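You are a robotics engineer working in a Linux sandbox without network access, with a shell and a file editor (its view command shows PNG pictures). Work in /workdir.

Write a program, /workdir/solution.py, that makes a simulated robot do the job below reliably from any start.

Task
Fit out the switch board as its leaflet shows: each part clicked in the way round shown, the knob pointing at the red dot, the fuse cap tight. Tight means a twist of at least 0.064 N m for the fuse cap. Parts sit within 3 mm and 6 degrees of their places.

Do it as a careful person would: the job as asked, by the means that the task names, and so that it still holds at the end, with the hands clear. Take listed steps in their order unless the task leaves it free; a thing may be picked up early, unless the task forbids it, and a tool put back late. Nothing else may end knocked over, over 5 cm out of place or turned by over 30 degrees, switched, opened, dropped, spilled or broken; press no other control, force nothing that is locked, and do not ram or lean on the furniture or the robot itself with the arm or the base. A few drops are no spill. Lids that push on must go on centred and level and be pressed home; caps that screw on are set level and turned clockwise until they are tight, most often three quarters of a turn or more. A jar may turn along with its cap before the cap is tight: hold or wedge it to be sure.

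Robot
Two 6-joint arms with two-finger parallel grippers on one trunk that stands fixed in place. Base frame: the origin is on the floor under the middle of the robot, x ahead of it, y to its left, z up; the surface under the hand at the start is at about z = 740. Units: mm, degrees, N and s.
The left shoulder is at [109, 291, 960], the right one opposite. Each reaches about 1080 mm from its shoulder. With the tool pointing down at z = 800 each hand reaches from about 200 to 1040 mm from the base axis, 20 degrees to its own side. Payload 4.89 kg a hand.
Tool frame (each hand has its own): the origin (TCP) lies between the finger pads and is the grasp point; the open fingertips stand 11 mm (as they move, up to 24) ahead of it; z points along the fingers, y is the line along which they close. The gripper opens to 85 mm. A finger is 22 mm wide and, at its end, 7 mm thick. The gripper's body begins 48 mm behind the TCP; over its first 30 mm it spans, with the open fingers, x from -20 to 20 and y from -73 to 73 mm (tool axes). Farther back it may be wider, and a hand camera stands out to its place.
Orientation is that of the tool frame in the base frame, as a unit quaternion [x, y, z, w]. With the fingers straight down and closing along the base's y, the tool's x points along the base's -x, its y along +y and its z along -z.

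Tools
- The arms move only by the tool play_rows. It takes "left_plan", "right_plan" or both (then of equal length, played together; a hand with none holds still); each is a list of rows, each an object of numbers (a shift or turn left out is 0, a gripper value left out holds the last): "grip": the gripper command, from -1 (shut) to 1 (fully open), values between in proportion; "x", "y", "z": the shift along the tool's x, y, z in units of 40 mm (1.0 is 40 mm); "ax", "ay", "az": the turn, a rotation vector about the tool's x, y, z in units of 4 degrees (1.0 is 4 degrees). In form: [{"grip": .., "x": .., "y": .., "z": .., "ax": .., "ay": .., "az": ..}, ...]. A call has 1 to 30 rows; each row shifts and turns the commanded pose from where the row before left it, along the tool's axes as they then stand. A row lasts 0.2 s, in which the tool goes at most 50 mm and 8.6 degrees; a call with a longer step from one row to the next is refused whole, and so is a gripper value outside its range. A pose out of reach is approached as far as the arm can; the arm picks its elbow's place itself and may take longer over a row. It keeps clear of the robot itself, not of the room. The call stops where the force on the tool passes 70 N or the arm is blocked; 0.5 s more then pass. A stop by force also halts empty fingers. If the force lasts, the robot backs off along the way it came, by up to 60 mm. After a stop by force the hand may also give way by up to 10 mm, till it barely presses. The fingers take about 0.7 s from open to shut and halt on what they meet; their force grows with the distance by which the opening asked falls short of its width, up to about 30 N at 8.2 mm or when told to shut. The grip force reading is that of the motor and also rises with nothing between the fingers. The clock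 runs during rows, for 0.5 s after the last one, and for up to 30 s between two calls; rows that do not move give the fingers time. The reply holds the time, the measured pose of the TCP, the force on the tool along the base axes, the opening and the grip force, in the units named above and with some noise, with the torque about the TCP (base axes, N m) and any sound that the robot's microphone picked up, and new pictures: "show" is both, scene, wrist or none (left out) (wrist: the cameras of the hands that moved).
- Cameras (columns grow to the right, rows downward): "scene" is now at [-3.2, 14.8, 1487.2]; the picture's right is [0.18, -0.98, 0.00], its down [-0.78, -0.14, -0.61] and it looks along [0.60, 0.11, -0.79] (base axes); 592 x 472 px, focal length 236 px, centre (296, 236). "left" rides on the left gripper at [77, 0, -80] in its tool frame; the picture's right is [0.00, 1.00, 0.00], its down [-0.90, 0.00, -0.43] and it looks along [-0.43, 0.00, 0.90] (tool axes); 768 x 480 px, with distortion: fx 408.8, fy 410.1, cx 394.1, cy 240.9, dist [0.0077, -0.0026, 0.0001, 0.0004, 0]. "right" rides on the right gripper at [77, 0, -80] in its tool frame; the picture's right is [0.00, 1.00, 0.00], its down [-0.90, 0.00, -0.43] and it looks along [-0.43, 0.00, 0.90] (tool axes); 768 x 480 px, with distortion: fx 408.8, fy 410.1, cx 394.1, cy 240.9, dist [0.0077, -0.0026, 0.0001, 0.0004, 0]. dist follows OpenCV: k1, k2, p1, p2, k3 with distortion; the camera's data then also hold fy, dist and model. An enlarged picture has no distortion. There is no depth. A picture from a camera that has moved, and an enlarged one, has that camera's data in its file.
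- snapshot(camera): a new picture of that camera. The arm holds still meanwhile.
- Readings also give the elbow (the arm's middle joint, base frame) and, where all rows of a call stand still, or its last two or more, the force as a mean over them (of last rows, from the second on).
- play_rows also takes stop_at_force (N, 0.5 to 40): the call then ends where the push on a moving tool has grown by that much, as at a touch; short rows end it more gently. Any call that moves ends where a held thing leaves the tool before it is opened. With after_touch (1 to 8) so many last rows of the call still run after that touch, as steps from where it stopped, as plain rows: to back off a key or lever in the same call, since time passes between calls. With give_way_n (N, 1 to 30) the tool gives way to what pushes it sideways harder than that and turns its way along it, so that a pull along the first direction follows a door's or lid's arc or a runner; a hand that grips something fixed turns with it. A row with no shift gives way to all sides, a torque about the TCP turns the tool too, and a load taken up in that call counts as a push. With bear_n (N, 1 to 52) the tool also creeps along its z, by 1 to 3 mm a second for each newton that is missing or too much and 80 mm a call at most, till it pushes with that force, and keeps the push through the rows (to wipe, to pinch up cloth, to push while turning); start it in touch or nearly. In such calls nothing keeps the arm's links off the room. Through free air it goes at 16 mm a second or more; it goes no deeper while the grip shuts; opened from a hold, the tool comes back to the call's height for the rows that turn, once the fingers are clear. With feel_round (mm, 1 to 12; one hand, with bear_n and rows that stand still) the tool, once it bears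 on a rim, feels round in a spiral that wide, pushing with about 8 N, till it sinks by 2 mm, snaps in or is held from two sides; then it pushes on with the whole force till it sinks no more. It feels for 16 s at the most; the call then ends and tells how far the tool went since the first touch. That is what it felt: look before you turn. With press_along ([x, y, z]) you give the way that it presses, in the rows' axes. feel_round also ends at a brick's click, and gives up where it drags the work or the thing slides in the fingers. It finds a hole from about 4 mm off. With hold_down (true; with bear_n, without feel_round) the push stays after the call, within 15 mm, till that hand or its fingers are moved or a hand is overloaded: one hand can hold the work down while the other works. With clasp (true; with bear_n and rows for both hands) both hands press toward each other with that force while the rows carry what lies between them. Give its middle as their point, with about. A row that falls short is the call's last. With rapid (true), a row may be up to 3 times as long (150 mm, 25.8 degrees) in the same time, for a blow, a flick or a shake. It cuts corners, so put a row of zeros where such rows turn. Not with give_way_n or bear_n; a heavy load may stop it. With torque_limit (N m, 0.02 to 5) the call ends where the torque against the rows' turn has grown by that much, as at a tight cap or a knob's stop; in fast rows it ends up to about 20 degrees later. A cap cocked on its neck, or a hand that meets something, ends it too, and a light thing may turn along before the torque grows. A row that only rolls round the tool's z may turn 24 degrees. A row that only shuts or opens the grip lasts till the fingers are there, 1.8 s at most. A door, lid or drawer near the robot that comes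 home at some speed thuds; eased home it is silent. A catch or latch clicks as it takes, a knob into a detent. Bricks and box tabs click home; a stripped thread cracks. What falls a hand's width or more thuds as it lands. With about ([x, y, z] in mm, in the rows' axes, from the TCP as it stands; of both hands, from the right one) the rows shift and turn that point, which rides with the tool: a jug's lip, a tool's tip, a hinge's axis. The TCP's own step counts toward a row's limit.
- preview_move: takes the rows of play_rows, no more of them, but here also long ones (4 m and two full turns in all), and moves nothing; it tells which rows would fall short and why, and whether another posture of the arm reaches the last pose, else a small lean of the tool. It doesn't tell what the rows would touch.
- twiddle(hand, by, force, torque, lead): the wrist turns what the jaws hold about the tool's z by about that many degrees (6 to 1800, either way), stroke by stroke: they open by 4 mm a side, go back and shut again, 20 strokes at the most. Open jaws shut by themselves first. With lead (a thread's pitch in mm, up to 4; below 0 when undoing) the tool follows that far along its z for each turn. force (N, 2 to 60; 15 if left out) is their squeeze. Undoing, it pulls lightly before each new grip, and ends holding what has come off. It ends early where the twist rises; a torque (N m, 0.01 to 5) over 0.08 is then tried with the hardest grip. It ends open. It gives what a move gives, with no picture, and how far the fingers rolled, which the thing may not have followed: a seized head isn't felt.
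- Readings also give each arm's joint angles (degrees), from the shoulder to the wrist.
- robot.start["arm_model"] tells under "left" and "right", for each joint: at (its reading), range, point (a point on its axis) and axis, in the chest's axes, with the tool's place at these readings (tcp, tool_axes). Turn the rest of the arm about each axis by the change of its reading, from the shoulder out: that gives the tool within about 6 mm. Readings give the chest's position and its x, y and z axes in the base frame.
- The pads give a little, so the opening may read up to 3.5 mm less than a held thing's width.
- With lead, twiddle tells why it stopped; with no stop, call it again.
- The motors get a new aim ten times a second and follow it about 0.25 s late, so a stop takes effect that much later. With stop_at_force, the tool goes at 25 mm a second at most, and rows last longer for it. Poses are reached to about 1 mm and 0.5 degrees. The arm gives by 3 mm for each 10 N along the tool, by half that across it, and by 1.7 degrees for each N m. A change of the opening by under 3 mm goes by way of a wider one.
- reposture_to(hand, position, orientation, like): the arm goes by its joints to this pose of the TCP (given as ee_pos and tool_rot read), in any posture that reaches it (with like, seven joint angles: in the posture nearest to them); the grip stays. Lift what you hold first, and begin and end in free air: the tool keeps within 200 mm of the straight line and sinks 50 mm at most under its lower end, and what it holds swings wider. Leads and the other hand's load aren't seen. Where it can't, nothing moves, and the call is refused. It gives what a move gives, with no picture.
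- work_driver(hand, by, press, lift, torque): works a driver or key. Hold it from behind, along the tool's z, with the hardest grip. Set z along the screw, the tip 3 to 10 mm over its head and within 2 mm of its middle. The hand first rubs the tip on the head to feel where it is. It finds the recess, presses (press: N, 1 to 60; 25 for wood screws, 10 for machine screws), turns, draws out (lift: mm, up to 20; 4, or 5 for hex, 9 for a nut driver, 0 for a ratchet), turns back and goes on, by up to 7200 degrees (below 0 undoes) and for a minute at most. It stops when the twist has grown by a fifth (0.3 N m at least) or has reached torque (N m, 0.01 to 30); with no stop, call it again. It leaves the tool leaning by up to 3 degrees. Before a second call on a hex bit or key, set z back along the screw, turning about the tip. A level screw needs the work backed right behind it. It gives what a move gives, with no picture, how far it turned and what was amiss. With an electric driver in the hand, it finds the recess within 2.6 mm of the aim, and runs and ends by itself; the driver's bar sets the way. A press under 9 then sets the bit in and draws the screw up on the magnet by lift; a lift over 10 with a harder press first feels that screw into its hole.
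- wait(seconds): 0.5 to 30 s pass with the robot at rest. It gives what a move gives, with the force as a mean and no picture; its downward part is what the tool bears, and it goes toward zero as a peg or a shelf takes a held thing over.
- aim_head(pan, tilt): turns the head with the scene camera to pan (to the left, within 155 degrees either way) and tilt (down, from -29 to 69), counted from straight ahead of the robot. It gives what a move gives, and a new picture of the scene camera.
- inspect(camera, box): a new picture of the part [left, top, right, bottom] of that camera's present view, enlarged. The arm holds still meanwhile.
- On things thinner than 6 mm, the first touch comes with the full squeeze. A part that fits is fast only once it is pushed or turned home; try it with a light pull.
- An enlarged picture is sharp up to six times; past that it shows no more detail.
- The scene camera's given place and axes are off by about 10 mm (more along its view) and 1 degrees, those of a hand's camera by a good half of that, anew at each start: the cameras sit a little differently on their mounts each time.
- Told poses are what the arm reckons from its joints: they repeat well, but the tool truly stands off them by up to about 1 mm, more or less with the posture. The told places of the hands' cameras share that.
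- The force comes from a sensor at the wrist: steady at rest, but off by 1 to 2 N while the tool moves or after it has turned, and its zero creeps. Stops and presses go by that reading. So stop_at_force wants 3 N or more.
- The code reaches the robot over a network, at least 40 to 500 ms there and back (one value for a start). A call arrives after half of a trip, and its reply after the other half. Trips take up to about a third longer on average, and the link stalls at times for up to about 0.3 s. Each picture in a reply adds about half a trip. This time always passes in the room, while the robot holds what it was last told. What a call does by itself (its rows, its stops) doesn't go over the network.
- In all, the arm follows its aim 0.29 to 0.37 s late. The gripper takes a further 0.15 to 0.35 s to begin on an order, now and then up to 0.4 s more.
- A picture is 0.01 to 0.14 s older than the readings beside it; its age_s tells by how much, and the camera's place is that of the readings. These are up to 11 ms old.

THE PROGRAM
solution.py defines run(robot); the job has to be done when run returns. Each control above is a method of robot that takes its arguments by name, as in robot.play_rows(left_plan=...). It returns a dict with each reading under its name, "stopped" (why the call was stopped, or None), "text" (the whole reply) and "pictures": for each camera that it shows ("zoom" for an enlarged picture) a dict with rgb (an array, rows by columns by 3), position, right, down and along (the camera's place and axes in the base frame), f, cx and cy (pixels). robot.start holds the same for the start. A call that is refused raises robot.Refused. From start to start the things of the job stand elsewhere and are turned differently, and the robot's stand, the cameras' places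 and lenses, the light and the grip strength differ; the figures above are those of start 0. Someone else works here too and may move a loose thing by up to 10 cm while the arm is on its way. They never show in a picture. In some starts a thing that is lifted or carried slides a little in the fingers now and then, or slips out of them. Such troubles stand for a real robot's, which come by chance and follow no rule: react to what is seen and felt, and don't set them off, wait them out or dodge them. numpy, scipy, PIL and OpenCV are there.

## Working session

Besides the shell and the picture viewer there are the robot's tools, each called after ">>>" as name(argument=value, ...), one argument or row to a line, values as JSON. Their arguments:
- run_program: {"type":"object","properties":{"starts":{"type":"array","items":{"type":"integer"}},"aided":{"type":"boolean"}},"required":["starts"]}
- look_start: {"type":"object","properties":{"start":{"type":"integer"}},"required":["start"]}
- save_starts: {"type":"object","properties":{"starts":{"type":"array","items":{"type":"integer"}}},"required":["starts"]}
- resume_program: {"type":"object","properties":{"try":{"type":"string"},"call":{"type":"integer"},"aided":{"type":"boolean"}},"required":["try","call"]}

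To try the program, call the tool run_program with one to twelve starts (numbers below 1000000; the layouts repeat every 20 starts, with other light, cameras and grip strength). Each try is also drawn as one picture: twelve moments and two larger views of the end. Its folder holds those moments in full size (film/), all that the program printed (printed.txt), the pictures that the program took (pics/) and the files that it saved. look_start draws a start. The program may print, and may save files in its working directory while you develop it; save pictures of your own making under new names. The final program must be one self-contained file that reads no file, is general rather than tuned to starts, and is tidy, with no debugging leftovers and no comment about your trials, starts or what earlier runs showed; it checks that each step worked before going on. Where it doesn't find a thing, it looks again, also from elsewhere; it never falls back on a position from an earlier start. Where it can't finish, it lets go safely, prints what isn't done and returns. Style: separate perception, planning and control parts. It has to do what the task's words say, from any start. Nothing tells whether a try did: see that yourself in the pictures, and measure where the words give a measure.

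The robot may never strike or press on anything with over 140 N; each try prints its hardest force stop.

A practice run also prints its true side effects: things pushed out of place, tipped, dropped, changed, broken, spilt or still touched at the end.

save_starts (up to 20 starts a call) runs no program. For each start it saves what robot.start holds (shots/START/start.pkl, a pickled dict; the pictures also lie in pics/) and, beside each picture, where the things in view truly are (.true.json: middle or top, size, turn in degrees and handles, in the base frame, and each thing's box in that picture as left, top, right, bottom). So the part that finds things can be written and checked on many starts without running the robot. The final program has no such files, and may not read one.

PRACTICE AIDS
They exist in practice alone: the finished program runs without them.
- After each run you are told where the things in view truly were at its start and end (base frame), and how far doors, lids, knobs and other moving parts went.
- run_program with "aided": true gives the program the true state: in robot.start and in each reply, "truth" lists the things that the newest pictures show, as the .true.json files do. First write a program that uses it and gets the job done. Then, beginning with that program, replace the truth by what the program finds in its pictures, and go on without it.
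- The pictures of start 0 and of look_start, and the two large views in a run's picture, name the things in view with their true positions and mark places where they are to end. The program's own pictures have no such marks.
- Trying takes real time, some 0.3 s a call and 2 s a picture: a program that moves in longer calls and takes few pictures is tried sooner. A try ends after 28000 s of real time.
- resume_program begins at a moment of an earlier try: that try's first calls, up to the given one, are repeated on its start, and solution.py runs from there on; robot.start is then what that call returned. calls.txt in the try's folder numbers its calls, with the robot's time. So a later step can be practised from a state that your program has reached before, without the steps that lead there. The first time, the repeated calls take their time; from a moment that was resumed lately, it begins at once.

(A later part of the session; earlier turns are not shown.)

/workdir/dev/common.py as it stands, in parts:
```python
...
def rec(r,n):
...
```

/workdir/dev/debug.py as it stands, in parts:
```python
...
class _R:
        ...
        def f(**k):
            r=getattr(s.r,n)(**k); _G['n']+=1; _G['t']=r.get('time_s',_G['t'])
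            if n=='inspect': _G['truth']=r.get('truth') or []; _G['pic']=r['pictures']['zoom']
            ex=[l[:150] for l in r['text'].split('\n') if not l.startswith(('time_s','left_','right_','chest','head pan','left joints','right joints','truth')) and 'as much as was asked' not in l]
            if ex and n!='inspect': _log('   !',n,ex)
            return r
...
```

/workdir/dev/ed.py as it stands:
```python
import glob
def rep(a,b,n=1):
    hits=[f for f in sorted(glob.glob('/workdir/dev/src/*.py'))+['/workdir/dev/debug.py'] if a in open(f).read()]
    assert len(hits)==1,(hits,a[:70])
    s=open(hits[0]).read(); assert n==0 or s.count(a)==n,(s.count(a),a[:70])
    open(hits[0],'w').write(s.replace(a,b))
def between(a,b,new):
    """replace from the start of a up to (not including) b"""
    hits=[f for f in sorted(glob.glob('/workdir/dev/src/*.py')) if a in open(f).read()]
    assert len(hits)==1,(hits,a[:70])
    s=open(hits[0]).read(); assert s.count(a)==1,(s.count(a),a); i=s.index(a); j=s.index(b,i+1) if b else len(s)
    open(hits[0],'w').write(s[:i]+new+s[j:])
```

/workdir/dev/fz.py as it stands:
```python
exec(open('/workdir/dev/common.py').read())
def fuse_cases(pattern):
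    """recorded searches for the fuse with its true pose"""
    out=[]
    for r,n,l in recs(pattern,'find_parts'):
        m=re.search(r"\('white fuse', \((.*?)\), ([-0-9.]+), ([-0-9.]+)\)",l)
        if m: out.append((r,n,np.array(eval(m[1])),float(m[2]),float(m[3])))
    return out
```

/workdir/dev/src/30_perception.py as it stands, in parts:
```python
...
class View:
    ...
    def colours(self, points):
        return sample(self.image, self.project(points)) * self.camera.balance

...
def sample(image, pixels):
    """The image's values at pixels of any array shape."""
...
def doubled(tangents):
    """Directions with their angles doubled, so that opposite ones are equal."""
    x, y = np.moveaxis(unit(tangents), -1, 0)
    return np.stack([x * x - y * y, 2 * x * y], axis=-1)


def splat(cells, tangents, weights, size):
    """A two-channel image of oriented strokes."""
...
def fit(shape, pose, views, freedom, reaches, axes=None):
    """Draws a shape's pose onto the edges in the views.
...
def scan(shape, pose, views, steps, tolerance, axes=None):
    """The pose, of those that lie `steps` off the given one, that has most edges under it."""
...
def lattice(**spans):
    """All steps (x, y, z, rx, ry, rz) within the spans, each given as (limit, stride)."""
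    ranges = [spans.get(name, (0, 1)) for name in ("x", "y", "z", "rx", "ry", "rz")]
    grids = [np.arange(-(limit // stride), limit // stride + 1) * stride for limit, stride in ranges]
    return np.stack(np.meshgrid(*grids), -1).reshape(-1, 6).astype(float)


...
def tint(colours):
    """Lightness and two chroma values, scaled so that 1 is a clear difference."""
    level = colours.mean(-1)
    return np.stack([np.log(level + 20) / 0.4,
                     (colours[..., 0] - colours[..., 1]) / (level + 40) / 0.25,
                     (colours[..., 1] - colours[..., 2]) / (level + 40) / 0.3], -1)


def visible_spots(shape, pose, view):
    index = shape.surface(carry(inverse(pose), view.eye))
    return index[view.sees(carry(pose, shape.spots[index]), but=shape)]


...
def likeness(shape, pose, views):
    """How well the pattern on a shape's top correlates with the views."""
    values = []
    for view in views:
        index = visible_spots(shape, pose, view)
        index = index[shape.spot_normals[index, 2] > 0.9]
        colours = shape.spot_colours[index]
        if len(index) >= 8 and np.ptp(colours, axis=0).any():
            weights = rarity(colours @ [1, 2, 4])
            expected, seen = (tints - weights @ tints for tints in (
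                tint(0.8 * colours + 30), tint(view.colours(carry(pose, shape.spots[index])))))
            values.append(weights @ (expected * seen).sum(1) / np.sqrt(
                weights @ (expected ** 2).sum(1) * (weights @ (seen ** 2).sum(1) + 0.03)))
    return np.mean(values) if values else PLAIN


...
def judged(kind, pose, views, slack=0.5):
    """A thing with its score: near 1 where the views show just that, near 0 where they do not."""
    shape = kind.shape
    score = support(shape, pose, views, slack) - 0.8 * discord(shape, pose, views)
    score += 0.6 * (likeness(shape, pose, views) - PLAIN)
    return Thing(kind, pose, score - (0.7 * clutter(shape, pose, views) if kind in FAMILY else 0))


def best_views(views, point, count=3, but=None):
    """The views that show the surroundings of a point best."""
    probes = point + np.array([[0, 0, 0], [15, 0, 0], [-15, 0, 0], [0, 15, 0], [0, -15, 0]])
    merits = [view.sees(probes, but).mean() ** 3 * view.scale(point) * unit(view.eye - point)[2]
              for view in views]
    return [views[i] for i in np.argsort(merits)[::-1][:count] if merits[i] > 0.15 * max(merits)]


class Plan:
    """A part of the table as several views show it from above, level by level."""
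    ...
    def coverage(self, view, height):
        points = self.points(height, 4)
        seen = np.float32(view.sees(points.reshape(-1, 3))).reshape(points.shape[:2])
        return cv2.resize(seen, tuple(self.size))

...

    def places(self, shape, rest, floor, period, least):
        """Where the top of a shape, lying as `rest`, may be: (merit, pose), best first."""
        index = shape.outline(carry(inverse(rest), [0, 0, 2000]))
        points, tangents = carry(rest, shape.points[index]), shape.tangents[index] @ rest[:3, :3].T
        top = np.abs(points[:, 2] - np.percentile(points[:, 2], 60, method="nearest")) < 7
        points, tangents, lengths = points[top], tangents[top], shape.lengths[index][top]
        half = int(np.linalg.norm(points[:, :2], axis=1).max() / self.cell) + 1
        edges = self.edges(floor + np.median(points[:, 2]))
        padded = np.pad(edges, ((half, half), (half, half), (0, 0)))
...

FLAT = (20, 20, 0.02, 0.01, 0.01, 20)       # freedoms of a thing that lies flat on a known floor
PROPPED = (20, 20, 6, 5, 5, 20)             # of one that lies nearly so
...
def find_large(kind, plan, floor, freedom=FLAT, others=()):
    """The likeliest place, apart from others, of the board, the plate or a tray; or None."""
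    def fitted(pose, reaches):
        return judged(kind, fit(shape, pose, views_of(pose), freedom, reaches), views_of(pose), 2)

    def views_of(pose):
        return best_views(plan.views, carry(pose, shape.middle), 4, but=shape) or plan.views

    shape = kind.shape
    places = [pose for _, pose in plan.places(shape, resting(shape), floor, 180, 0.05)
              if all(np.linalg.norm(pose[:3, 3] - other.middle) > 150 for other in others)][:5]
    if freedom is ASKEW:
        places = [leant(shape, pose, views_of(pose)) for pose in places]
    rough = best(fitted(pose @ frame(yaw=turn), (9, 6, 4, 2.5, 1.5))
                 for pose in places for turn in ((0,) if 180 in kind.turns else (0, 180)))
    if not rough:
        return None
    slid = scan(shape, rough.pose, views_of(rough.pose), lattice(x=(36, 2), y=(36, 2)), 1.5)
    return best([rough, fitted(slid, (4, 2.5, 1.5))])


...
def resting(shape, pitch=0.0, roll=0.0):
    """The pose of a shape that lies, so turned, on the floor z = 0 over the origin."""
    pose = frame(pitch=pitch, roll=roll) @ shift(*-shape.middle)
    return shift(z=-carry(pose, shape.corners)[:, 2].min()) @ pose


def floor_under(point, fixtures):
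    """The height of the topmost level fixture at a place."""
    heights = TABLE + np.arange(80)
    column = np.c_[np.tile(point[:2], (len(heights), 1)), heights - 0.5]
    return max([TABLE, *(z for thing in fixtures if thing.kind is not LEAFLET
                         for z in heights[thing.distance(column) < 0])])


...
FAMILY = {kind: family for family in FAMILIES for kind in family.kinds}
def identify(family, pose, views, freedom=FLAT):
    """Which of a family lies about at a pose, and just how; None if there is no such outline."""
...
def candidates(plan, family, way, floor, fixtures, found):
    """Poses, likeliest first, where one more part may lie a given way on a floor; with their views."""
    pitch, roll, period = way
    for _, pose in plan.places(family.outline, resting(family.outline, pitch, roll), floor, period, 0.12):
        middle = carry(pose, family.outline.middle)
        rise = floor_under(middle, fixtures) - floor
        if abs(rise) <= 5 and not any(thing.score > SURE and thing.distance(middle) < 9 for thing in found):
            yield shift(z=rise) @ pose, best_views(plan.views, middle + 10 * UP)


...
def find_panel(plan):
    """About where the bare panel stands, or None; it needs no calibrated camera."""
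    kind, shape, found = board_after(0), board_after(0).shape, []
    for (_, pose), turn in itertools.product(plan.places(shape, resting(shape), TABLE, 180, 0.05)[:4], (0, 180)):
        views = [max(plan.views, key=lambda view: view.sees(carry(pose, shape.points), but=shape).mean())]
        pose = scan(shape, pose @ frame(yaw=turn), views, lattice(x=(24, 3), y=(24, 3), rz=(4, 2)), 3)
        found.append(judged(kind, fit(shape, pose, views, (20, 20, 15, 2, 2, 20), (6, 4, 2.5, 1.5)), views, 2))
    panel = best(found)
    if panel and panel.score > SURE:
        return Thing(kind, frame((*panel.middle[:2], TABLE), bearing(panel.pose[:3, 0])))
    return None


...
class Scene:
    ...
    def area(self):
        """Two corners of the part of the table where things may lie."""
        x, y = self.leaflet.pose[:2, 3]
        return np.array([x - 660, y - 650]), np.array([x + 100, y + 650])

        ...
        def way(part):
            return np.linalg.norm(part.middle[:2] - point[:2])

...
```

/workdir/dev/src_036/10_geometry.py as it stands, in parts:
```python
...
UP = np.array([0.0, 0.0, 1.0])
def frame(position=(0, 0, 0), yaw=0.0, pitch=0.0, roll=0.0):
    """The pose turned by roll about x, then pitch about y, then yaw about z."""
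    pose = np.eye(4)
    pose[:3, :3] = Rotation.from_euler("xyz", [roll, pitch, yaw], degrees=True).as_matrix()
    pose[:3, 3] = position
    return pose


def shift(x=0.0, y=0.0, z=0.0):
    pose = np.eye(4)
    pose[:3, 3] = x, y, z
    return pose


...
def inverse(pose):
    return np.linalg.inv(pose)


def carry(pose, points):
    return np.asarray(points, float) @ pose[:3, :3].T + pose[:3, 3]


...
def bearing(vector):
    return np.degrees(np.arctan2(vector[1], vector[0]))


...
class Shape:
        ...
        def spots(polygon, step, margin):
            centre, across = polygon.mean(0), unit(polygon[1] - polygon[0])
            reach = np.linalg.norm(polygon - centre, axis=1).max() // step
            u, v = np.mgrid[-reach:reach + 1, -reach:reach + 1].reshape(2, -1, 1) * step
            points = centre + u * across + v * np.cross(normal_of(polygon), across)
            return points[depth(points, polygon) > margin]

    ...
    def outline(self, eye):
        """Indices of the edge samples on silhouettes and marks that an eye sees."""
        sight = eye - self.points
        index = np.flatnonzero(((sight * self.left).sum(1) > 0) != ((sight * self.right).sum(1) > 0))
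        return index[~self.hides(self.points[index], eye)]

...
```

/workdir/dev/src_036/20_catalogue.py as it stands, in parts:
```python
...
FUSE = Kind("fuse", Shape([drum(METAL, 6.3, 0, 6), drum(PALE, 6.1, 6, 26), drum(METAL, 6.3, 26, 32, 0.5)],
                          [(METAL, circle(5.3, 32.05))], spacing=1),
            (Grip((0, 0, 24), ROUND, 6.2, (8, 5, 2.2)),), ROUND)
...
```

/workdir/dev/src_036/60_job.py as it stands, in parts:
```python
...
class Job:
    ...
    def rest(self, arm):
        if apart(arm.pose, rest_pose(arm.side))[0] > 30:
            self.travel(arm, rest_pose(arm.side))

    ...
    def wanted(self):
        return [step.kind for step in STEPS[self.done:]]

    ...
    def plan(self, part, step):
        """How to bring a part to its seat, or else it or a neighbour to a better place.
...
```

View /workdir/dev/m.png

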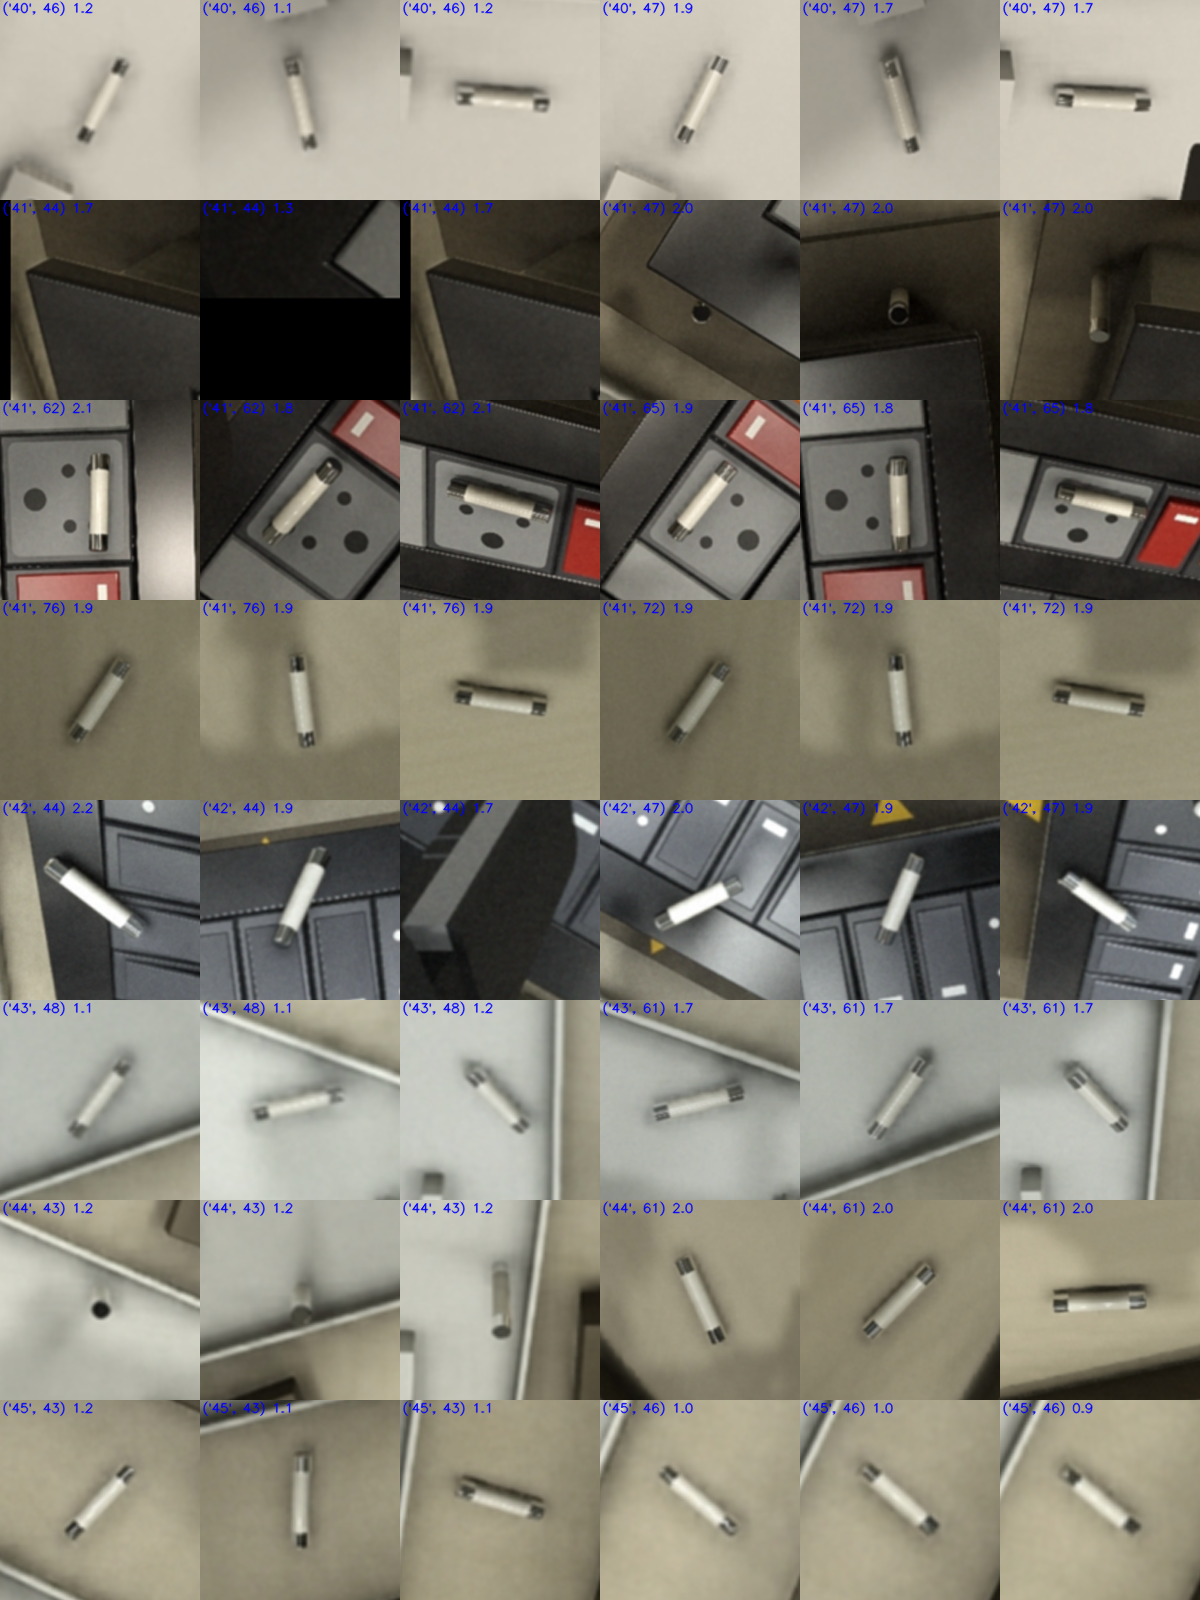

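```bash
cd /workdir && cat >> dev/fz.py <<'E'
def true_pose(P,t,vs):
    sh=FUSE.shape
    if t<45: p=shift(*(P-sh.middle))
    else:
        p=shift(*P)@frame(pitch=90)@shift(*-sh.middle); p=scan(sh,p,vs,lattice(rz=(90,3)),1)
    return fit(sh,p,vs,(2,2,1,3,3,3),(1,0.8,0.5))
E
cat > dev/t56.py <<'E'
exec(open('/workdir/dev/fz.py').read())
fam=FAMILY[FUSE]
for r,n,P,y,t in fuse_cases('038_*'):
    a=rec(r,n); sc,views,wanted,low,high=a[:5]
    if wanted[0] is not FUSE or not ((low<=P[:2]).all() and (P[:2]<=high).all()): continue
    for v in views: v.covers=sc.fixtures
    vs=best_views(views,P+10*UP)
    if not vs: continue
    p=true_pose(P,t,vs); plan=Plan(views,np.maximum(low,sc.area[0])-30,np.minimum(high,sc.area[1])+30,1.5)
    fl=floor_under(P,sc.fixtures); floor=min(a[5],key=lambda f:abs(f-fl)); way=fam.ways[int(t<45)]
    pl=plan.places(fam.outline,resting(fam.outline,way[0]),floor,way[2],0.05)
    pl=[(m,q) for m,q in pl if abs(floor_under(carry(q,fam.outline.middle),sc.fixtures)-floor)<=5]
    rank=[(i,round(float(m),2)) for i,(m,q) in enumerate(pl) if np.linalg.norm(carry(q,fam.outline.middle)[:2]-P[:2])<7][:1]
    th=identify(fam,p,vs)
    print(r[-2:],n,P,t,len(views),len(vs),'sc %.2f'%judged(FUSE,p,vs).score,np.array([f(FUSE.shape,p,vs) for f in (support,discord,likeness,clutter)]),rank,th and (round(th.score,2),(th.middle-P).round()))
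E
python3 dev/t56.py | sed 's/np.float64//; s/array//'
```

```text
40 46 [ 540. -182.  747.] 90.0 3 3 sc 0.53 [0.67 0.17 0.5  0.01] [] ((0.53), ([-1.,  0.,  0.]))
40 49 [ 540. -182.  747.] 90.0 3 3 sc 0.51 [0.66 0.17 0.5  0.01] [] ((0.54), ([-1.,  0.,  0.]))
40 51 [ 540. -182.  747.] 90.0 3 3 sc 0.52 [0.66 0.16 0.5  0.01] [] ((0.53), ([-1.,  0.,  0.]))
40 53 [ 540. -182.  747.] 90.0 3 3 sc 0.50 [0.64 0.17 0.5  0.01] [] ((0.51), ([-1.,  0.,  0.]))
40 54 [ 540. -182.  747.] 90.0 10 3 sc 0.60 [0.72 0.16 0.5  0.  ] [] ((0.61), ([-1.,  0.,  0.]))
41 46 [615. -97. 776.] 0.0 3 3 sc 0.54 [0.79 0.32 0.5  0.  ] [(0, 0.2)] ((0.53), ([ 1.,  0., -0.]))
41 47 [615. -97. 776.] 0.0 3 3 sc 0.16 [0.71 0.69 0.5  0.  ] [(0, 0.11)] ((0.16), ([ 0., -0.,  0.]))
41 48 [615. -97. 776.] 0.0 10 3 sc 0.44 [0.77 0.42 0.5  0.  ] [(0, 0.35)] ((0.45), ([0., 0., 0.]))
41 50 [615. -97. 776.] 0.0 3 3 sc 0.21 [0.77 0.7  0.5  0.  ] [(0, 0.14)] ((0.21), ([ 1.,  0., -0.]))
41 54 [615. -97. 776.] 0.0 10 3 sc 0.56 [0.82 0.33 0.5  0.  ] [(4, 0.06)] ((0.56), ([1., 0., 0.]))
41 58 [615. -97. 776.] 0.0 10 3 sc 0.58 [0.78 0.26 0.5  0.  ] [(0, 0.2)] ((0.57), ([1., 0., 0.]))
41 64 [630. -12. 810.] 90.0 3 3 sc 0.51 [0.75 0.24 0.5  0.06] [(2, 0.19)] ((0.52), ([ 1.,  1., -0.]))
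41 65 [630. -12. 810.] 90.0 3 3 sc 0.44 [0.69 0.23 0.5  0.09] [] ((0.44), ([ 1.,  1., -0.]))
41 68 [505. -36. 743.] 90.0 3 3 sc 0.51 [0.73 0.17 0.5  0.13] [] ((0.5), ([-0.,  0.,  0.]))
41 70 [445.  24. 743.] 90.0 3 3 sc 0.42 [0.67 0.19 0.5  0.14] [] ((0.42), ([0., 0., 0.]))
41 71 [445.  24. 743.] 90.0 10 3 sc 0.65 [0.76 0.14 0.5  0.  ] [(1, 0.15)] ((0.65), ([ 0.,  0., -0.]))
41 72 [445.  24. 743.] 90.0 3 3 sc 0.55 [0.74 0.19 0.5  0.05] [(0, 0.14)] ((0.55), ([ 0., -0., -0.]))
41 74 [506. -16. 743.] 90.0 3 3 sc 0.51 [0.69 0.19 0.5  0.04] [(0, 0.12)] ((0.52), ([-0., -0.,  0.]))
41 76 [426.   3. 743.] 90.0 3 3 sc 0.52 [0.73 0.2  0.5  0.07] [] ((0.52), ([-0., -0.,  0.]))
41 77 [426.   3. 743.] 90.0 10 3 sc 0.55 [0.7  0.18 0.5  0.  ] [(4, 0.09)] ((0.54), ([-0.,  0., -0.]))
41 85 [426.   3. 743.] 90.0 10 3 sc 0.60 [0.73 0.16 0.5  0.  ] [(7, 0.1)] ((0.61), ([-0.,  1.,  0.]))
42 46 [632. -37. 810.] 85.0 3 3 sc 0.64 [0.78 0.15 0.5  0.03] [(5, 0.15)] ((0.64), ([ 0., -0.,  1.]))
42 47 [632. -37. 810.] 85.0 3 3 sc 0.56 [0.75 0.17 0.5  0.08] [] ((0.55), ([ 0., -0.,  1.]))
42 56 [632. -37. 810.] 85.0 10 3 sc 0.66 [0.76 0.13 0.5  0.  ] [] ((0.66), ([-0., -1.,  1.]))
42 63 [632. -37. 810.] 85.0 10 3 sc 0.65 [0.81 0.2  0.5  0.  ] [] ((0.65), ([-0., -1.,  0.]))
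43 48 [ 594. -180.  747.] 90.0 3 3 sc 0.52 [0.61 0.11 0.5  0.01] [] ((0.51), ([-1., -1., -0.]))
43 50 [ 594. -180.  747.] 90.0 10 3 sc 0.53 [0.61 0.11 0.5  0.  ] [(7, 0.12)] ((0.54), ([ 1., -2., -1.]))
43 56 [ 594. -180.  747.] 90.0 10 2 sc 0.56 [0.65 0.11 0.5  0.  ] [] ((0.6), ([ 1., -2., -0.]))
43 60 [ 594. -180.  747.] 90.0 3 3 sc 0.51 [0.63 0.14 0.5  0.  ] [] ((0.54), ([ 0., -2., -0.]))
43 61 [ 594. -180.  747.] 90.0 3 3 sc 0.43 [0.62 0.14 0.5  0.11] [(4, 0.07)] ((0.45), ([-1., -1.,  0.]))
44 43 [ 663. -213.  760.] 0.0 3 3 sc 0.44 [0.77 0.41 0.5  0.  ] [(0, 0.2)] ((0.46), ([-0.,  0., -1.]))
44 45 [ 663. -213.  760.] 0.0 3 3 sc 0.26 [0.79 0.66 0.5  0.  ] [(0, 0.28)] ((0.26), ([-0.,  0., -0.]))
44 48 [ 663. -213.  760.] 0.0 3 3 sc 0.62 [0.82 0.25 0.5  0.  ] [(0, 0.27)] ((0.61), ([ 0.,  1., -1.]))
44 51 [ 662. -213.  760.] 0.0 3 3 sc 0.62 [0.79 0.21 0.5  0.  ] [(0, 0.29)] ((0.61), ([-0.,  0., -1.]))
44 57 [622. -56. 743.] 90.0 3 3 sc 0.56 [0.71 0.16 0.5  0.03] [(0, 0.12)] ((0.56), ([ 0.,  1., -1.]))
44 60 [622. -56. 743.] 90.0 10 3 sc 0.60 [0.72 0.15 0.5  0.  ] [(3, 0.12)] ((0.6), ([ 0.,  1., -0.]))
44 61 [622. -56. 743.] 90.0 3 3 sc 0.48 [0.73 0.18 0.5  0.15] [] ((0.47), ([-0., -0.,  0.]))
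44 63 [622. -56. 743.] 90.0 3 3 sc 0.53 [0.65 0.15 0.5  0.  ] [(4, 0.07)] ((0.52), ([ 0.,  0., -0.]))
44 65 [622. -56. 743.] 90.0 10 3 sc 0.59 [0.73 0.17 0.5  0.  ] [] ((0.59), ([0., 1., 0.]))
45 43 [ 654. -117.  743.] 90.0 3 3 sc 0.56 [0.69 0.16 0.5  0.  ] [(1, 0.1)] ((0.56), ([-0., -1., -0.]))
45 46 [ 654. -117.  743.] 90.0 10 3 sc 0.59 [0.71 0.15 0.5  0.  ] [] ((0.59), ([ 0., -1., -1.]))
45 49 [ 654. -117.  743.] 90.0 3 3 sc 0.57 [0.73 0.17 0.5  0.03] [(0, 0.17)] ((0.58), ([-0., -1., -1.]))
```

```bash
cd /workdir && cat > /tmp/e.py <<'E'
exec(open('dev/ed.py').read())
between('''    def places(self, shape, rest, floor, period, least):''','''FLAT = (20''','''    def peaks(self, respond, yaws, floor, least):
        """The level poses, best first, where the response to a pattern is greatest, at any of some yaws."""
        merit, turns = np.zeros(self.size[::-1], np.float32), np.zeros(self.size[::-1])
        for yaw in yaws:
            response = respond(frame(yaw=yaw))
            turns[response > merit] = yaw
            merit = np.maximum(merit, response)
        peaks = np.argwhere((merit == ndimage.maximum_filter(merit, 5)) & (merit > least))
        peaks = sorted(map(tuple, peaks), key=lambda peak: -merit[peak])[:800]
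        return [frame((*(self.low + np.array([u, v]) * self.cell), floor), turns[v, u]) for v, u in peaks]

    def places(self, shape, rest, floor, period, least):
        """Poses, best first, where a shape may lie as `rest` on a floor, by the edges of its top."""
        index = shape.outline(carry(inverse(rest), [0, 0, 2000]))
        points, tangents = carry(rest, shape.points[index]), shape.tangents[index] @ rest[:3, :3].T
        top = np.abs(points[:, 2] - np.percentile(points[:, 2], 60, method="nearest")) < 7
        points, tangents, lengths = points[top], tangents[top], shape.lengths[index][top]
        half = int(np.linalg.norm(points[:, :2], axis=1).max() / self.cell) + 1
        edges = self.edges(floor + np.median(points[:, 2]))
        padded = np.pad(edges, ((half, half), (half, half), (0, 0)))
        spread = points[:, :2] / np.ptp(points[:, :2], axis=0)
        sides = np.round(bearing(spread.T) / 90).astype(int) % 4

        def respond(turn):
            pattern = splat(carry(turn, points)[:, :2] / self.cell + half, carry(turn, tangents)[:, :2],
                            lengths / lengths.sum(), (2 * half + 1,) * 2)
            return cv2.matchTemplate(padded, pattern, cv2.TM_CCORR)

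        def all_round(pose):
            found = sample(edges, (carry(pose, points)[:, :2] - self.low) / self.cell)
            agreement = (found * doubled(tangents @ pose[:2, :3].T)).sum(1)
            shares = np.bincount(sides, agreement, 4) / np.maximum(np.bincount(sides, minlength=4), 1)
            return (shares.mean() + shares.min()) / 2

        yaws = np.linspace(0, period, int(np.radians(period) * half / 2) + 1, endpoint=False)
        places = [(all_round(pose), pose @ rest) for pose in self.peaks(respond, yaws, floor, least)]
        return [pose for merit, pose in sorted(places, key=lambda place: -place[0]) if merit > least]

    def fuse_places(self, rest, floor):
        """Poses, best first, where a fuse may lie on a floor: a light streak between two dark spots."""
        points = self.points(floor + 4)
        light = np.average([tint(view.colours(points))[..., 0] for view in self.views], axis=0,
                           weights=[self.coverage(view, floor + 4) + 1e-4 for view in self.views])
        light = cv2.GaussianBlur(np.float32(light), (0, 0), 1 / self.cell)

        def respond(turn):
            def at(along, across):
                offset = carry(turn, (along, across, 0))[:2] / self.cell
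                return cv2.getRectSubPix(light, light.shape[::-1], tuple((self.size - 1) / 2 + offset))

            body = np.min([at(along, 0) for along in (-6, 0, 6)], axis=0)
            return np.min([body - at(13 * end, 0) - np.maximum(at(6 * end, side) - at(13 * end, side), 0)
                           for end in (1, -1) for side in (8, -8)], axis=0)

        return [pose @ rest for pose in self.peaks(respond, range(0, 180, 10), floor, 0.25)]


''')
rep('''    places = [pose for _, pose in plan.places(shape, resting(shape), floor, 180, 0.05)
''','''    places = [pose for pose in plan.places(shape, resting(shape), floor, 180, 0.05)
''')
rep('''    for (_, pose), turn in itertools.product(plan.places(''','''    for pose, turn in itertools.product(plan.places(''')
rep('''    for _, pose in plan.places(family.outline, resting(family.outline, pitch, roll), floor, period, 0.12):
''','''    rest, streak = resting(family.outline, pitch, roll), FUSE in family.kinds and pitch
    for pose in plan.fuse_places(rest, floor) if streak else plan.places(family.outline, rest, floor, period, 0.12):
''')
rep('''    """How well the pattern on a shape's top correlates with the views."""
    values = []
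    for view in views:
        index = visible_spots(shape, pose, view)
        index = index[shape.spot_normals[index, 2] > 0.9]
''','''    """How well the pattern on a shape's top, or along a lying fuse, correlates with the views."""
    top = shape.spot_normals @ pose[2, :3] > 0.5 if shape is FUSE.shape else shape.spot_normals[:, 2] > 0.9
    values = []
    for view in views:
        index = visible_spots(shape, pose, view)
        index = index[top[index]]
''')
E
python3 /tmp/e.py; grep -n "\.places(" dev/src/*; cat > dev/t56.py <<'E'
exec(open('/workdir/dev/fz.py').read())
fam=FAMILY[FUSE]
for r,n,P,y,t in fuse_cases('038_*'):
    a=rec(r,n); sc,views,wanted,low,high=a[:5]
    if t<45 or wanted[0] is not FUSE or not ((low<=P[:2]).all() and (P[:2]<=high).all()): continue
    for v in views: v.covers=sc.fixtures
    vs=best_views(views,P+10*UP)
    if not vs: continue
    p=true_pose(P,t,vs); plan=Plan(views,np.maximum(low,sc.area[0])-30,np.minimum(high,sc.area[1])+30,1.5)
    fl=floor_under(P,sc.fixtures); floor=min(a[5],key=lambda f:abs(f-fl)); way=fam.ways[int(t<45)]
    t0=time.process_time()
    pl=[q for q,_ in itertools.islice(candidates(plan,fam,way,floor,sc.fixtures,[]),30)]
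    rank=[i for i,q in enumerate(pl) if np.linalg.norm(carry(q,fam.outline.middle)[:2]-P[:2])<7][:1]
    th=rank and identify(fam,pl[rank[0]],vs)
    print(r[-2:],n,len(views),'sc %.2f'%judged(FUSE,p,vs).score,np.array([f(FUSE.shape,p,vs) for f in (support,discord,likeness,clutter)]),rank,len(pl),th and (round(float(th.score),2),(th.middle-P).round()),'%.1f'%(time.process_time()-t0))
E
python3 dev/t56.py | sed 's/np.float64//; s/array//'
```

```text
dev/src/30_perception.py:446:    places = [pose for pose in plan.places(shape, resting(shape), floor, 180, 0.05)
dev/src/30_perception.py:606:    for pose in plan.fuse_places(rest, floor) if streak else plan.places(family.outline, rest, floor, period, 0.12):
dev/src/30_perception.py:679:    for pose, turn in itertools.product(plan.places(shape, resting(shape), TABLE, 180, 0.05)[:4], (0, 180)):
40 46 3 sc 0.67 [0.67 0.17 0.74 0.01] [0] 15 (0.66, ([-1.,  0.,  0.])) 0.4
40 49 3 sc 0.67 [0.66 0.17 0.76 0.01] [0] 9 (0.65, ([-1.,  0.,  0.])) 0.4
40 51 3 sc 0.67 [0.66 0.16 0.75 0.01] [0] 7 (0.64, ([-1.,  0.,  0.])) 0.4
40 53 3 sc 0.65 [0.64 0.17 0.75 0.01] [0] 9 (0.62, ([-1.,  0.,  0.])) 0.4
40 54 10 sc 0.72 [0.72 0.16 0.71 0.  ] [26] 30 (0.72, ([-1.,  0.,  0.])) 2.0
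41 64 3 sc 0.72 [0.75 0.24 0.84 0.06] [9] 30 (0.72, ([1., 1., 0.])) 0.6
41 65 3 sc 0.64 [0.69 0.23 0.83 0.09] [] 30 [] 0.3
41 68 3 sc 0.67 [0.73 0.17 0.77 0.13] [0] 4 (0.65, ([-0.,  0.,  0.])) 0.3
41 70 3 sc 0.60 [0.67 0.19 0.8  0.14] [0] 1 (0.6, ([0., 0., 0.])) 0.3
41 71 10 sc 0.85 [0.76 0.14 0.84 0.  ] [13] 30 (0.86, ([0., 0., 0.])) 1.9
41 72 3 sc 0.76 [0.74 0.19 0.84 0.05] [0] 2 (0.73, ([-0., -1.,  0.])) 0.3
41 74 3 sc 0.71 [0.69 0.19 0.84 0.04] [0] 2 (0.72, ([-0., -0.,  0.])) 0.3
41 76 3 sc 0.71 [0.73 0.2  0.82 0.07] [0] 2 (0.69, ([-0., -0.,  0.])) 0.3
41 77 10 sc 0.73 [0.7  0.18 0.79 0.  ] [4] 30 (0.75, ([-0.,  1.,  0.])) 1.9
41 85 10 sc 0.80 [0.73 0.16 0.83 0.  ] [19] 30 (0.79, ([-0.,  1.,  0.])) 1.9
42 46 3 sc 0.85 [0.78 0.15 0.85 0.03] [1] 30 (0.5, ([ 0., -1., -2.])) 0.5
42 47 3 sc 0.74 [0.75 0.17 0.81 0.08] [9] 30 (0.18, ([ 0., -0., -1.])) 0.4
42 56 10 sc 0.87 [0.76 0.13 0.86 0.  ] [1] 30 (0.74, ([ 0.,  0., -1.])) 1.8
42 63 10 sc 0.88 [0.81 0.2  0.87 0.  ] [0] 30 (0.71, ([-1., -1., -1.])) 1.8
43 48 3 sc 0.69 [0.61 0.11 0.79 0.01] [0] 12 (0.67, ([-1., -1.,  0.])) 0.5
43 50 10 sc 0.67 [0.61 0.11 0.74 0.  ] [] 30 [] 1.7
43 56 10 sc 0.70 [0.65 0.11 0.73 0.  ] [] 30 [] 1.7
43 60 3 sc 0.67 [0.63 0.14 0.76 0.  ] [0] 21 (0.65, ([-1., -1.,  0.])) 0.5
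43 61 3 sc 0.53 [0.62 0.14 0.68 0.11] [0] 6 (0.52, ([-1., -0.,  0.])) 0.3
44 57 3 sc 0.77 [0.71 0.16 0.85 0.03] [0] 26 (0.72, ([-0.,  1.,  0.])) 0.5
44 60 10 sc 0.81 [0.72 0.15 0.85 0.  ] [18] 30 (0.82, ([0., 1., 0.])) 1.8
44 61 3 sc 0.66 [0.73 0.18 0.79 0.15] [0] 1 (0.64, ([-0., -0.,  0.])) 0.3
44 63 3 sc 0.73 [0.65 0.15 0.83 0.  ] [0] 18 (0.64, ([-1., -1.,  0.])) 0.5
44 65 10 sc 0.79 [0.73 0.17 0.83 0.  ] [5] 30 (0.78, ([0., 1., 0.])) 2.1
45 43 3 sc 0.74 [0.69 0.16 0.8  0.  ] [0] 17 (0.74, ([-0., -1.,  0.])) 0.5
45 46 10 sc 0.80 [0.71 0.15 0.84 0.  ] [20] 30 (0.81, ([-0., -1.,  0.])) 1.9
45 49 3 sc 0.79 [0.73 0.17 0.85 0.03] [0] 30 (0.74, ([-0., -1.,  0.])) 0.6
```

```bash
cd /workdir && cat > dev/t57.py <<'E'
exec(open('/workdir/dev/fz.py').read())
fam=FAMILY[FUSE]; ims=[]
for r,n,P,y,t in fuse_cases('038_*'):
    if (r[-2:],n) not in (('43',50),('45',46),('41',65),('42',47)): continue
    a=rec(r,n); sc,views,wanted,low,high=a[:5]
    for v in views: v.covers=sc.fixtures
    plan=Plan(views,np.maximum(low,sc.area[0])-30,np.minimum(high,sc.area[1])+30,1.5)
    fl=floor_under(P,sc.fixtures); floor=min(a[5],key=lambda f:abs(f-fl))
    pts=plan.points(floor+4)
    im=np.uint8(np.average([v.colours(pts) for v in views],0,[np.repeat(plan.coverage(v,floor+4)[...,None],3,2)+1e-4 for v in views]).clip(0,255))[:,:,::-1].copy()
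    k=1 if len(views)>3 else 3; im=cv2.resize(im,None,fx=k,fy=k)
    for i,(q,_) in enumerate(itertools.islice(candidates(plan,fam,fam.ways[0],floor,sc.fixtures,[]),30 if k==1 else 10)):
        e=((carry(q,[(0,0,0),(0,0,32)])[:,:2]-plan.low)/plan.cell+.5)*k
        cv2.line(im,tuple(np.int32(e[0])),tuple(np.int32(e[1])),(255,0,255))
    o=np.zeros((920,560 if k==1 else 350,3),np.uint8); o[:im.shape[0],:im.shape[1]]=im; ims.append(o)
cv2.imwrite('dev/m.png',np.hstack(ims))
E
python3 dev/t57.py
```

```text
(no output)
```

View /workdir/dev/m.png

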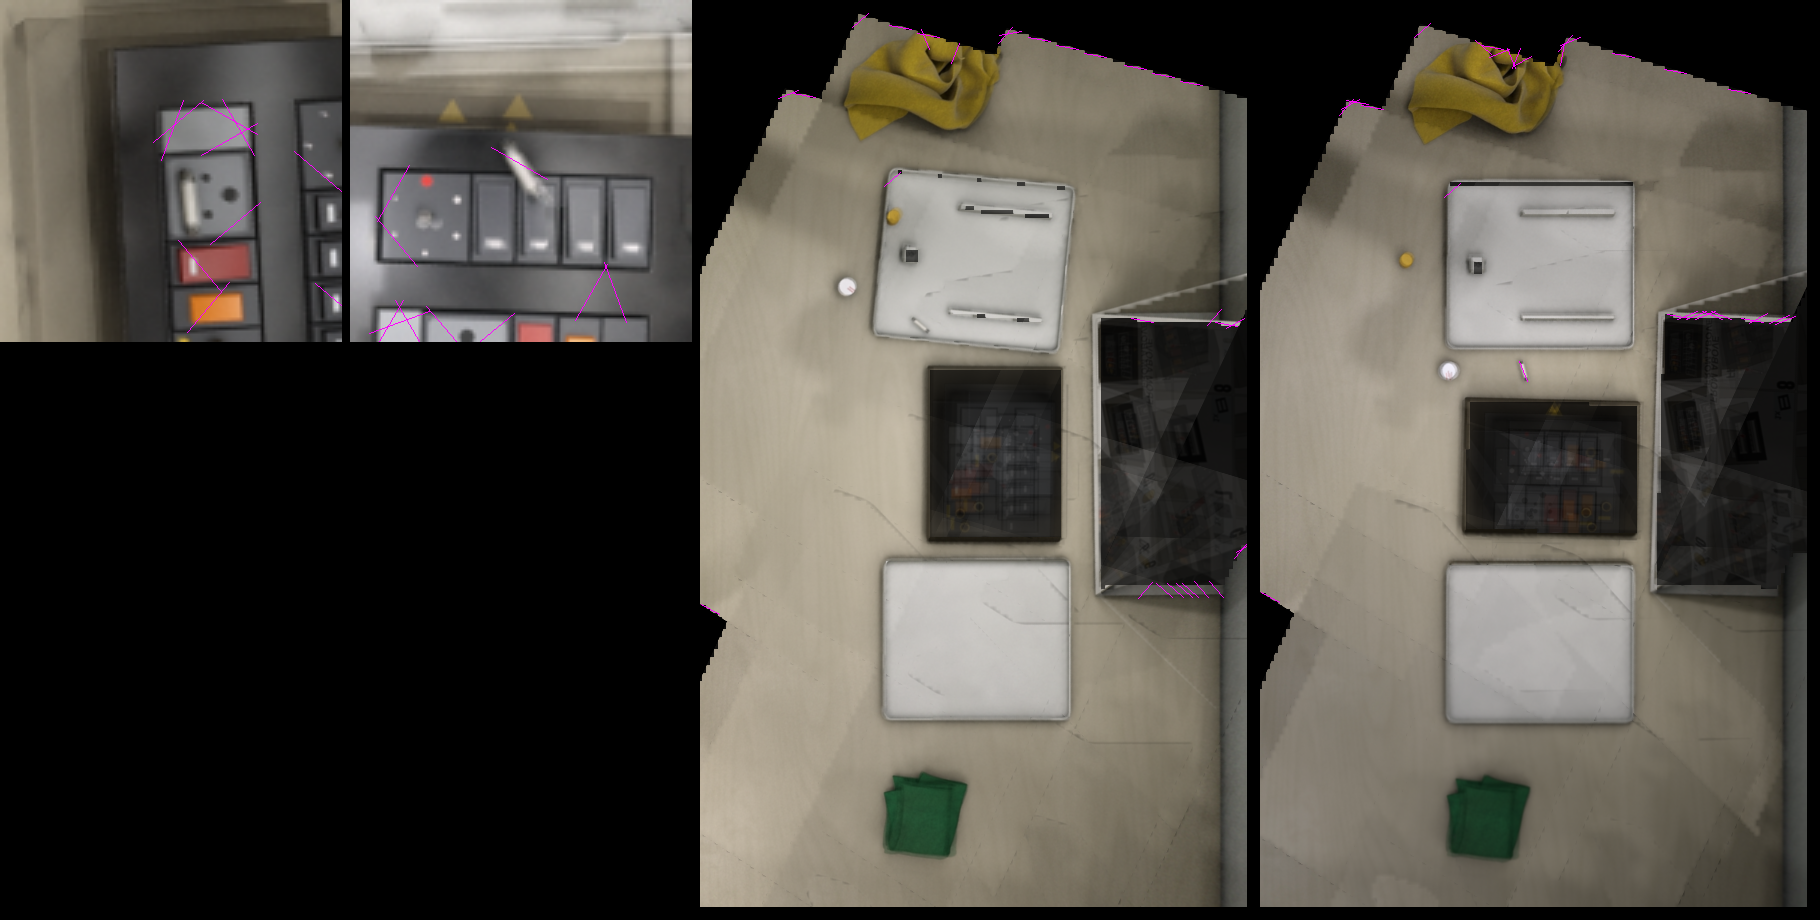

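```bash
cd /workdir && cat > /tmp/e.py <<'E'
exec(open('dev/ed.py').read())
between('''    def fuse_places(self, rest, floor):''','''FLAT = (20''','''    def fuse_places(self, rest, floor):
        """Poses, best first, where a fuse may lie on a floor, by its light body and its dark ends."""
        light = self.lightness(floor + 4)

        def respond(turn):
            def at(*offsets):
                steps = carry(turn, np.pad(offsets, ((0, 0), (0, 1))))[:, :2] / self.cell
                return np.array([cv2.getRectSubPix(light, light.shape[::-1], tuple((self.size - 1) / 2 + step))
                                 for step in steps])

            body, ends = at((-6, 0), (0, 0), (6, 0)).min(0), at((-13, 0), (13, 0))
            beside = at(*itertools.product((-6, 6), (-7, 7))).max(0)
            around = [at((13 * end, -8), (13 * end, 8), (21 * end, 0)).min(0) for end in (-1, 1)]
            streak, spots = body - np.maximum(beside, ends.max(0)), (np.minimum(body, around) - ends).min(0)
            return np.nan_to_num(np.maximum(streak, 0) + np.maximum(spots, 0))

        return [pose @ rest for pose in self.peaks(respond, range(0, 180, 10), floor, 0.15)]


''')
rep('''    def peaks(self, respond''','''    def lightness(self, height):
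        """The views' mean lightness on a level; not a number where none of them sees it."""
        seen = np.array([self.coverage(view, height) > 0.9 for view in self.views])
        total = sum(tint(view.colours(self.points(height)))[..., 0] * mask for view, mask in zip(self.views, seen))
        mean = total / np.where(seen.any(0), seen.sum(0), np.nan)
        return cv2.GaussianBlur(np.float32(mean), (3, 3), 1 / self.cell)

    def peaks(self, respond''')
E
python3 /tmp/e.py; python3 dev/t56.py | sed 's/np.float64//; s/array//'
```

```text
40 46 3 sc 0.67 [0.67 0.17 0.74 0.01] [0] 4 (0.67, ([-1.,  0.,  0.])) 0.4
40 49 3 sc 0.67 [0.66 0.17 0.76 0.01] [0] 3 (0.65, ([-1.,  0.,  0.])) 0.4
40 51 3 sc 0.67 [0.66 0.16 0.75 0.01] [0] 3 (0.64, ([-1.,  0.,  0.])) 0.4
40 53 3 sc 0.65 [0.64 0.17 0.75 0.01] [0] 3 (0.62, ([-1.,  0.,  0.])) 0.4
40 54 10 sc 0.72 [0.72 0.16 0.71 0.  ] [0] 30 (0.72, ([-1.,  0.,  0.])) 1.9
41 64 3 sc 0.72 [0.75 0.24 0.84 0.06] [6] 30 (0.72, ([1., 1., 0.])) 0.5
41 65 3 sc 0.64 [0.69 0.23 0.83 0.09] [23] 30 (0.64, ([1., 0., 0.])) 0.4
41 68 3 sc 0.67 [0.73 0.17 0.77 0.13] [0] 4 (0.65, ([-0.,  1.,  0.])) 0.3
41 70 3 sc 0.60 [0.67 0.19 0.8  0.14] [0] 1 (0.61, ([0., 0., 0.])) 0.3
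41 71 10 sc 0.85 [0.76 0.14 0.84 0.  ] [0] 20 (0.86, ([0., 0., 0.])) 1.8
41 72 3 sc 0.76 [0.74 0.19 0.84 0.05] [0] 1 (0.73, ([-0., -1.,  0.])) 0.3
41 74 3 sc 0.71 [0.69 0.19 0.84 0.04] [0] 1 (0.72, ([-0., -0.,  0.])) 0.3
41 76 3 sc 0.71 [0.73 0.2  0.82 0.07] [0] 1 (0.69, ([-0., -0.,  0.])) 0.3
41 77 10 sc 0.73 [0.7  0.18 0.79 0.  ] [0] 30 (0.75, ([-0.,  1.,  0.])) 2.1
41 85 10 sc 0.80 [0.73 0.16 0.83 0.  ] [0] 30 (0.79, ([-0.,  1.,  0.])) 2.0
42 46 3 sc 0.85 [0.78 0.15 0.85 0.03] [0] 30 (0.49, ([ 0., -1., -2.])) 0.6
42 47 3 sc 0.74 [0.75 0.17 0.81 0.08] [] 17 [] 0.2
42 56 10 sc 0.87 [0.76 0.13 0.86 0.  ] [] 30 [] 1.6
42 63 10 sc 0.88 [0.81 0.2  0.87 0.  ] [0] 30 (0.71, ([-1., -1., -1.])) 1.8
43 48 3 sc 0.69 [0.61 0.11 0.79 0.01] [6] 7 (0.67, ([-1., -1.,  0.])) 0.4
43 50 10 sc 0.67 [0.61 0.11 0.74 0.  ] [3] 28 (0.66, ([ 1., -2.,  0.])) 2.0
43 56 10 sc 0.70 [0.65 0.11 0.73 0.  ] [1] 30 (0.69, ([ 0., -2.,  0.])) 2.0
43 60 3 sc 0.67 [0.63 0.14 0.76 0.  ] [1] 3 (0.68, ([-1., -1.,  0.])) 0.4
43 61 3 sc 0.53 [0.62 0.14 0.68 0.11] [] 1 [] 0.1
44 57 3 sc 0.77 [0.71 0.16 0.85 0.03] [0] 6 (0.72, ([-0.,  1.,  0.])) 0.4
44 60 10 sc 0.81 [0.72 0.15 0.85 0.  ] [0] 11 (0.82, ([0., 1., 0.])) 1.7
44 61 3 sc 0.66 [0.73 0.18 0.79 0.15] [0] 1 (0.64, ([-0., -0.,  0.])) 0.3
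44 63 3 sc 0.73 [0.65 0.15 0.83 0.  ] [0] 4 (0.64, ([-1., -1.,  0.])) 0.4
44 65 10 sc 0.79 [0.73 0.17 0.83 0.  ] [0] 30 (0.78, ([0., 1., 0.])) 2.0
45 43 3 sc 0.74 [0.69 0.16 0.8  0.  ] [0] 4 (0.74, ([-0., -1.,  0.])) 0.4
45 46 10 sc 0.80 [0.71 0.15 0.84 0.  ] [0] 23 (0.81, ([-0., -1.,  0.])) 1.8
45 49 3 sc 0.79 [0.73 0.17 0.85 0.03] [0] 6 (0.75, ([-0., -1.,  0.])) 0.4
```

```bash
cd /workdir && for r in 028 029 030 031 032 033 034 035 038; do echo $r $(cat runs/${r}_*/log.txt | grep -c DROP) $(cat runs/${r}_*/log.txt | grep "find_parts #" | grep -vc "TRUE set()"); done; ls dev/*.py | tr '\n' ' '
```

```text
028 0 25
029 0 26
030 0 2
031 41 132
032 23 83
033 0 36
034 0 10
035 0 16
038 40 188
dev/common.py dev/debug.py dev/dims.py dev/drops.py dev/drops2.py dev/ed.py dev/endsheet.py dev/endsheet2.py dev/final_036.py dev/fz.py dev/ins.py dev/knob.py dev/lib0.py dev/lib1.py dev/mos.py dev/replay.py dev/sl.py dev/st.py dev/sum.py dev/sv.py dev/t1.py dev/t10.py dev/t11.py dev/t12.py dev/t13.py dev/t14.py dev/t15.py dev/t16.py dev/t17.py dev/t18.py dev/t19.py dev/t2.py dev/t20.py dev/t21.py dev/t22.py dev/t23.py dev/t24.py dev/t25.py dev/t26.py dev/t3.py dev/t30.py dev/t31.py dev/t32.py dev/t33.py dev/t34.py dev/t35.py dev/t36.py dev/t37.py dev/t38.py dev/t39.py dev/t4.py dev/t40.py dev/t41.py dev/t42.py dev/t43.py dev/t44.py dev/t45.py dev/t46.py dev/t47.py dev/t48.py dev/t49.py dev/t5.py dev/t50.py dev/t51.py dev/t52.py dev/t53.py dev/t54.py dev/t55.py dev/t56.py dev/t57.py dev/t6.py dev/t7.py dev/t8.py dev/t9.py dev/vis0.py dev/x_knob.py 
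```

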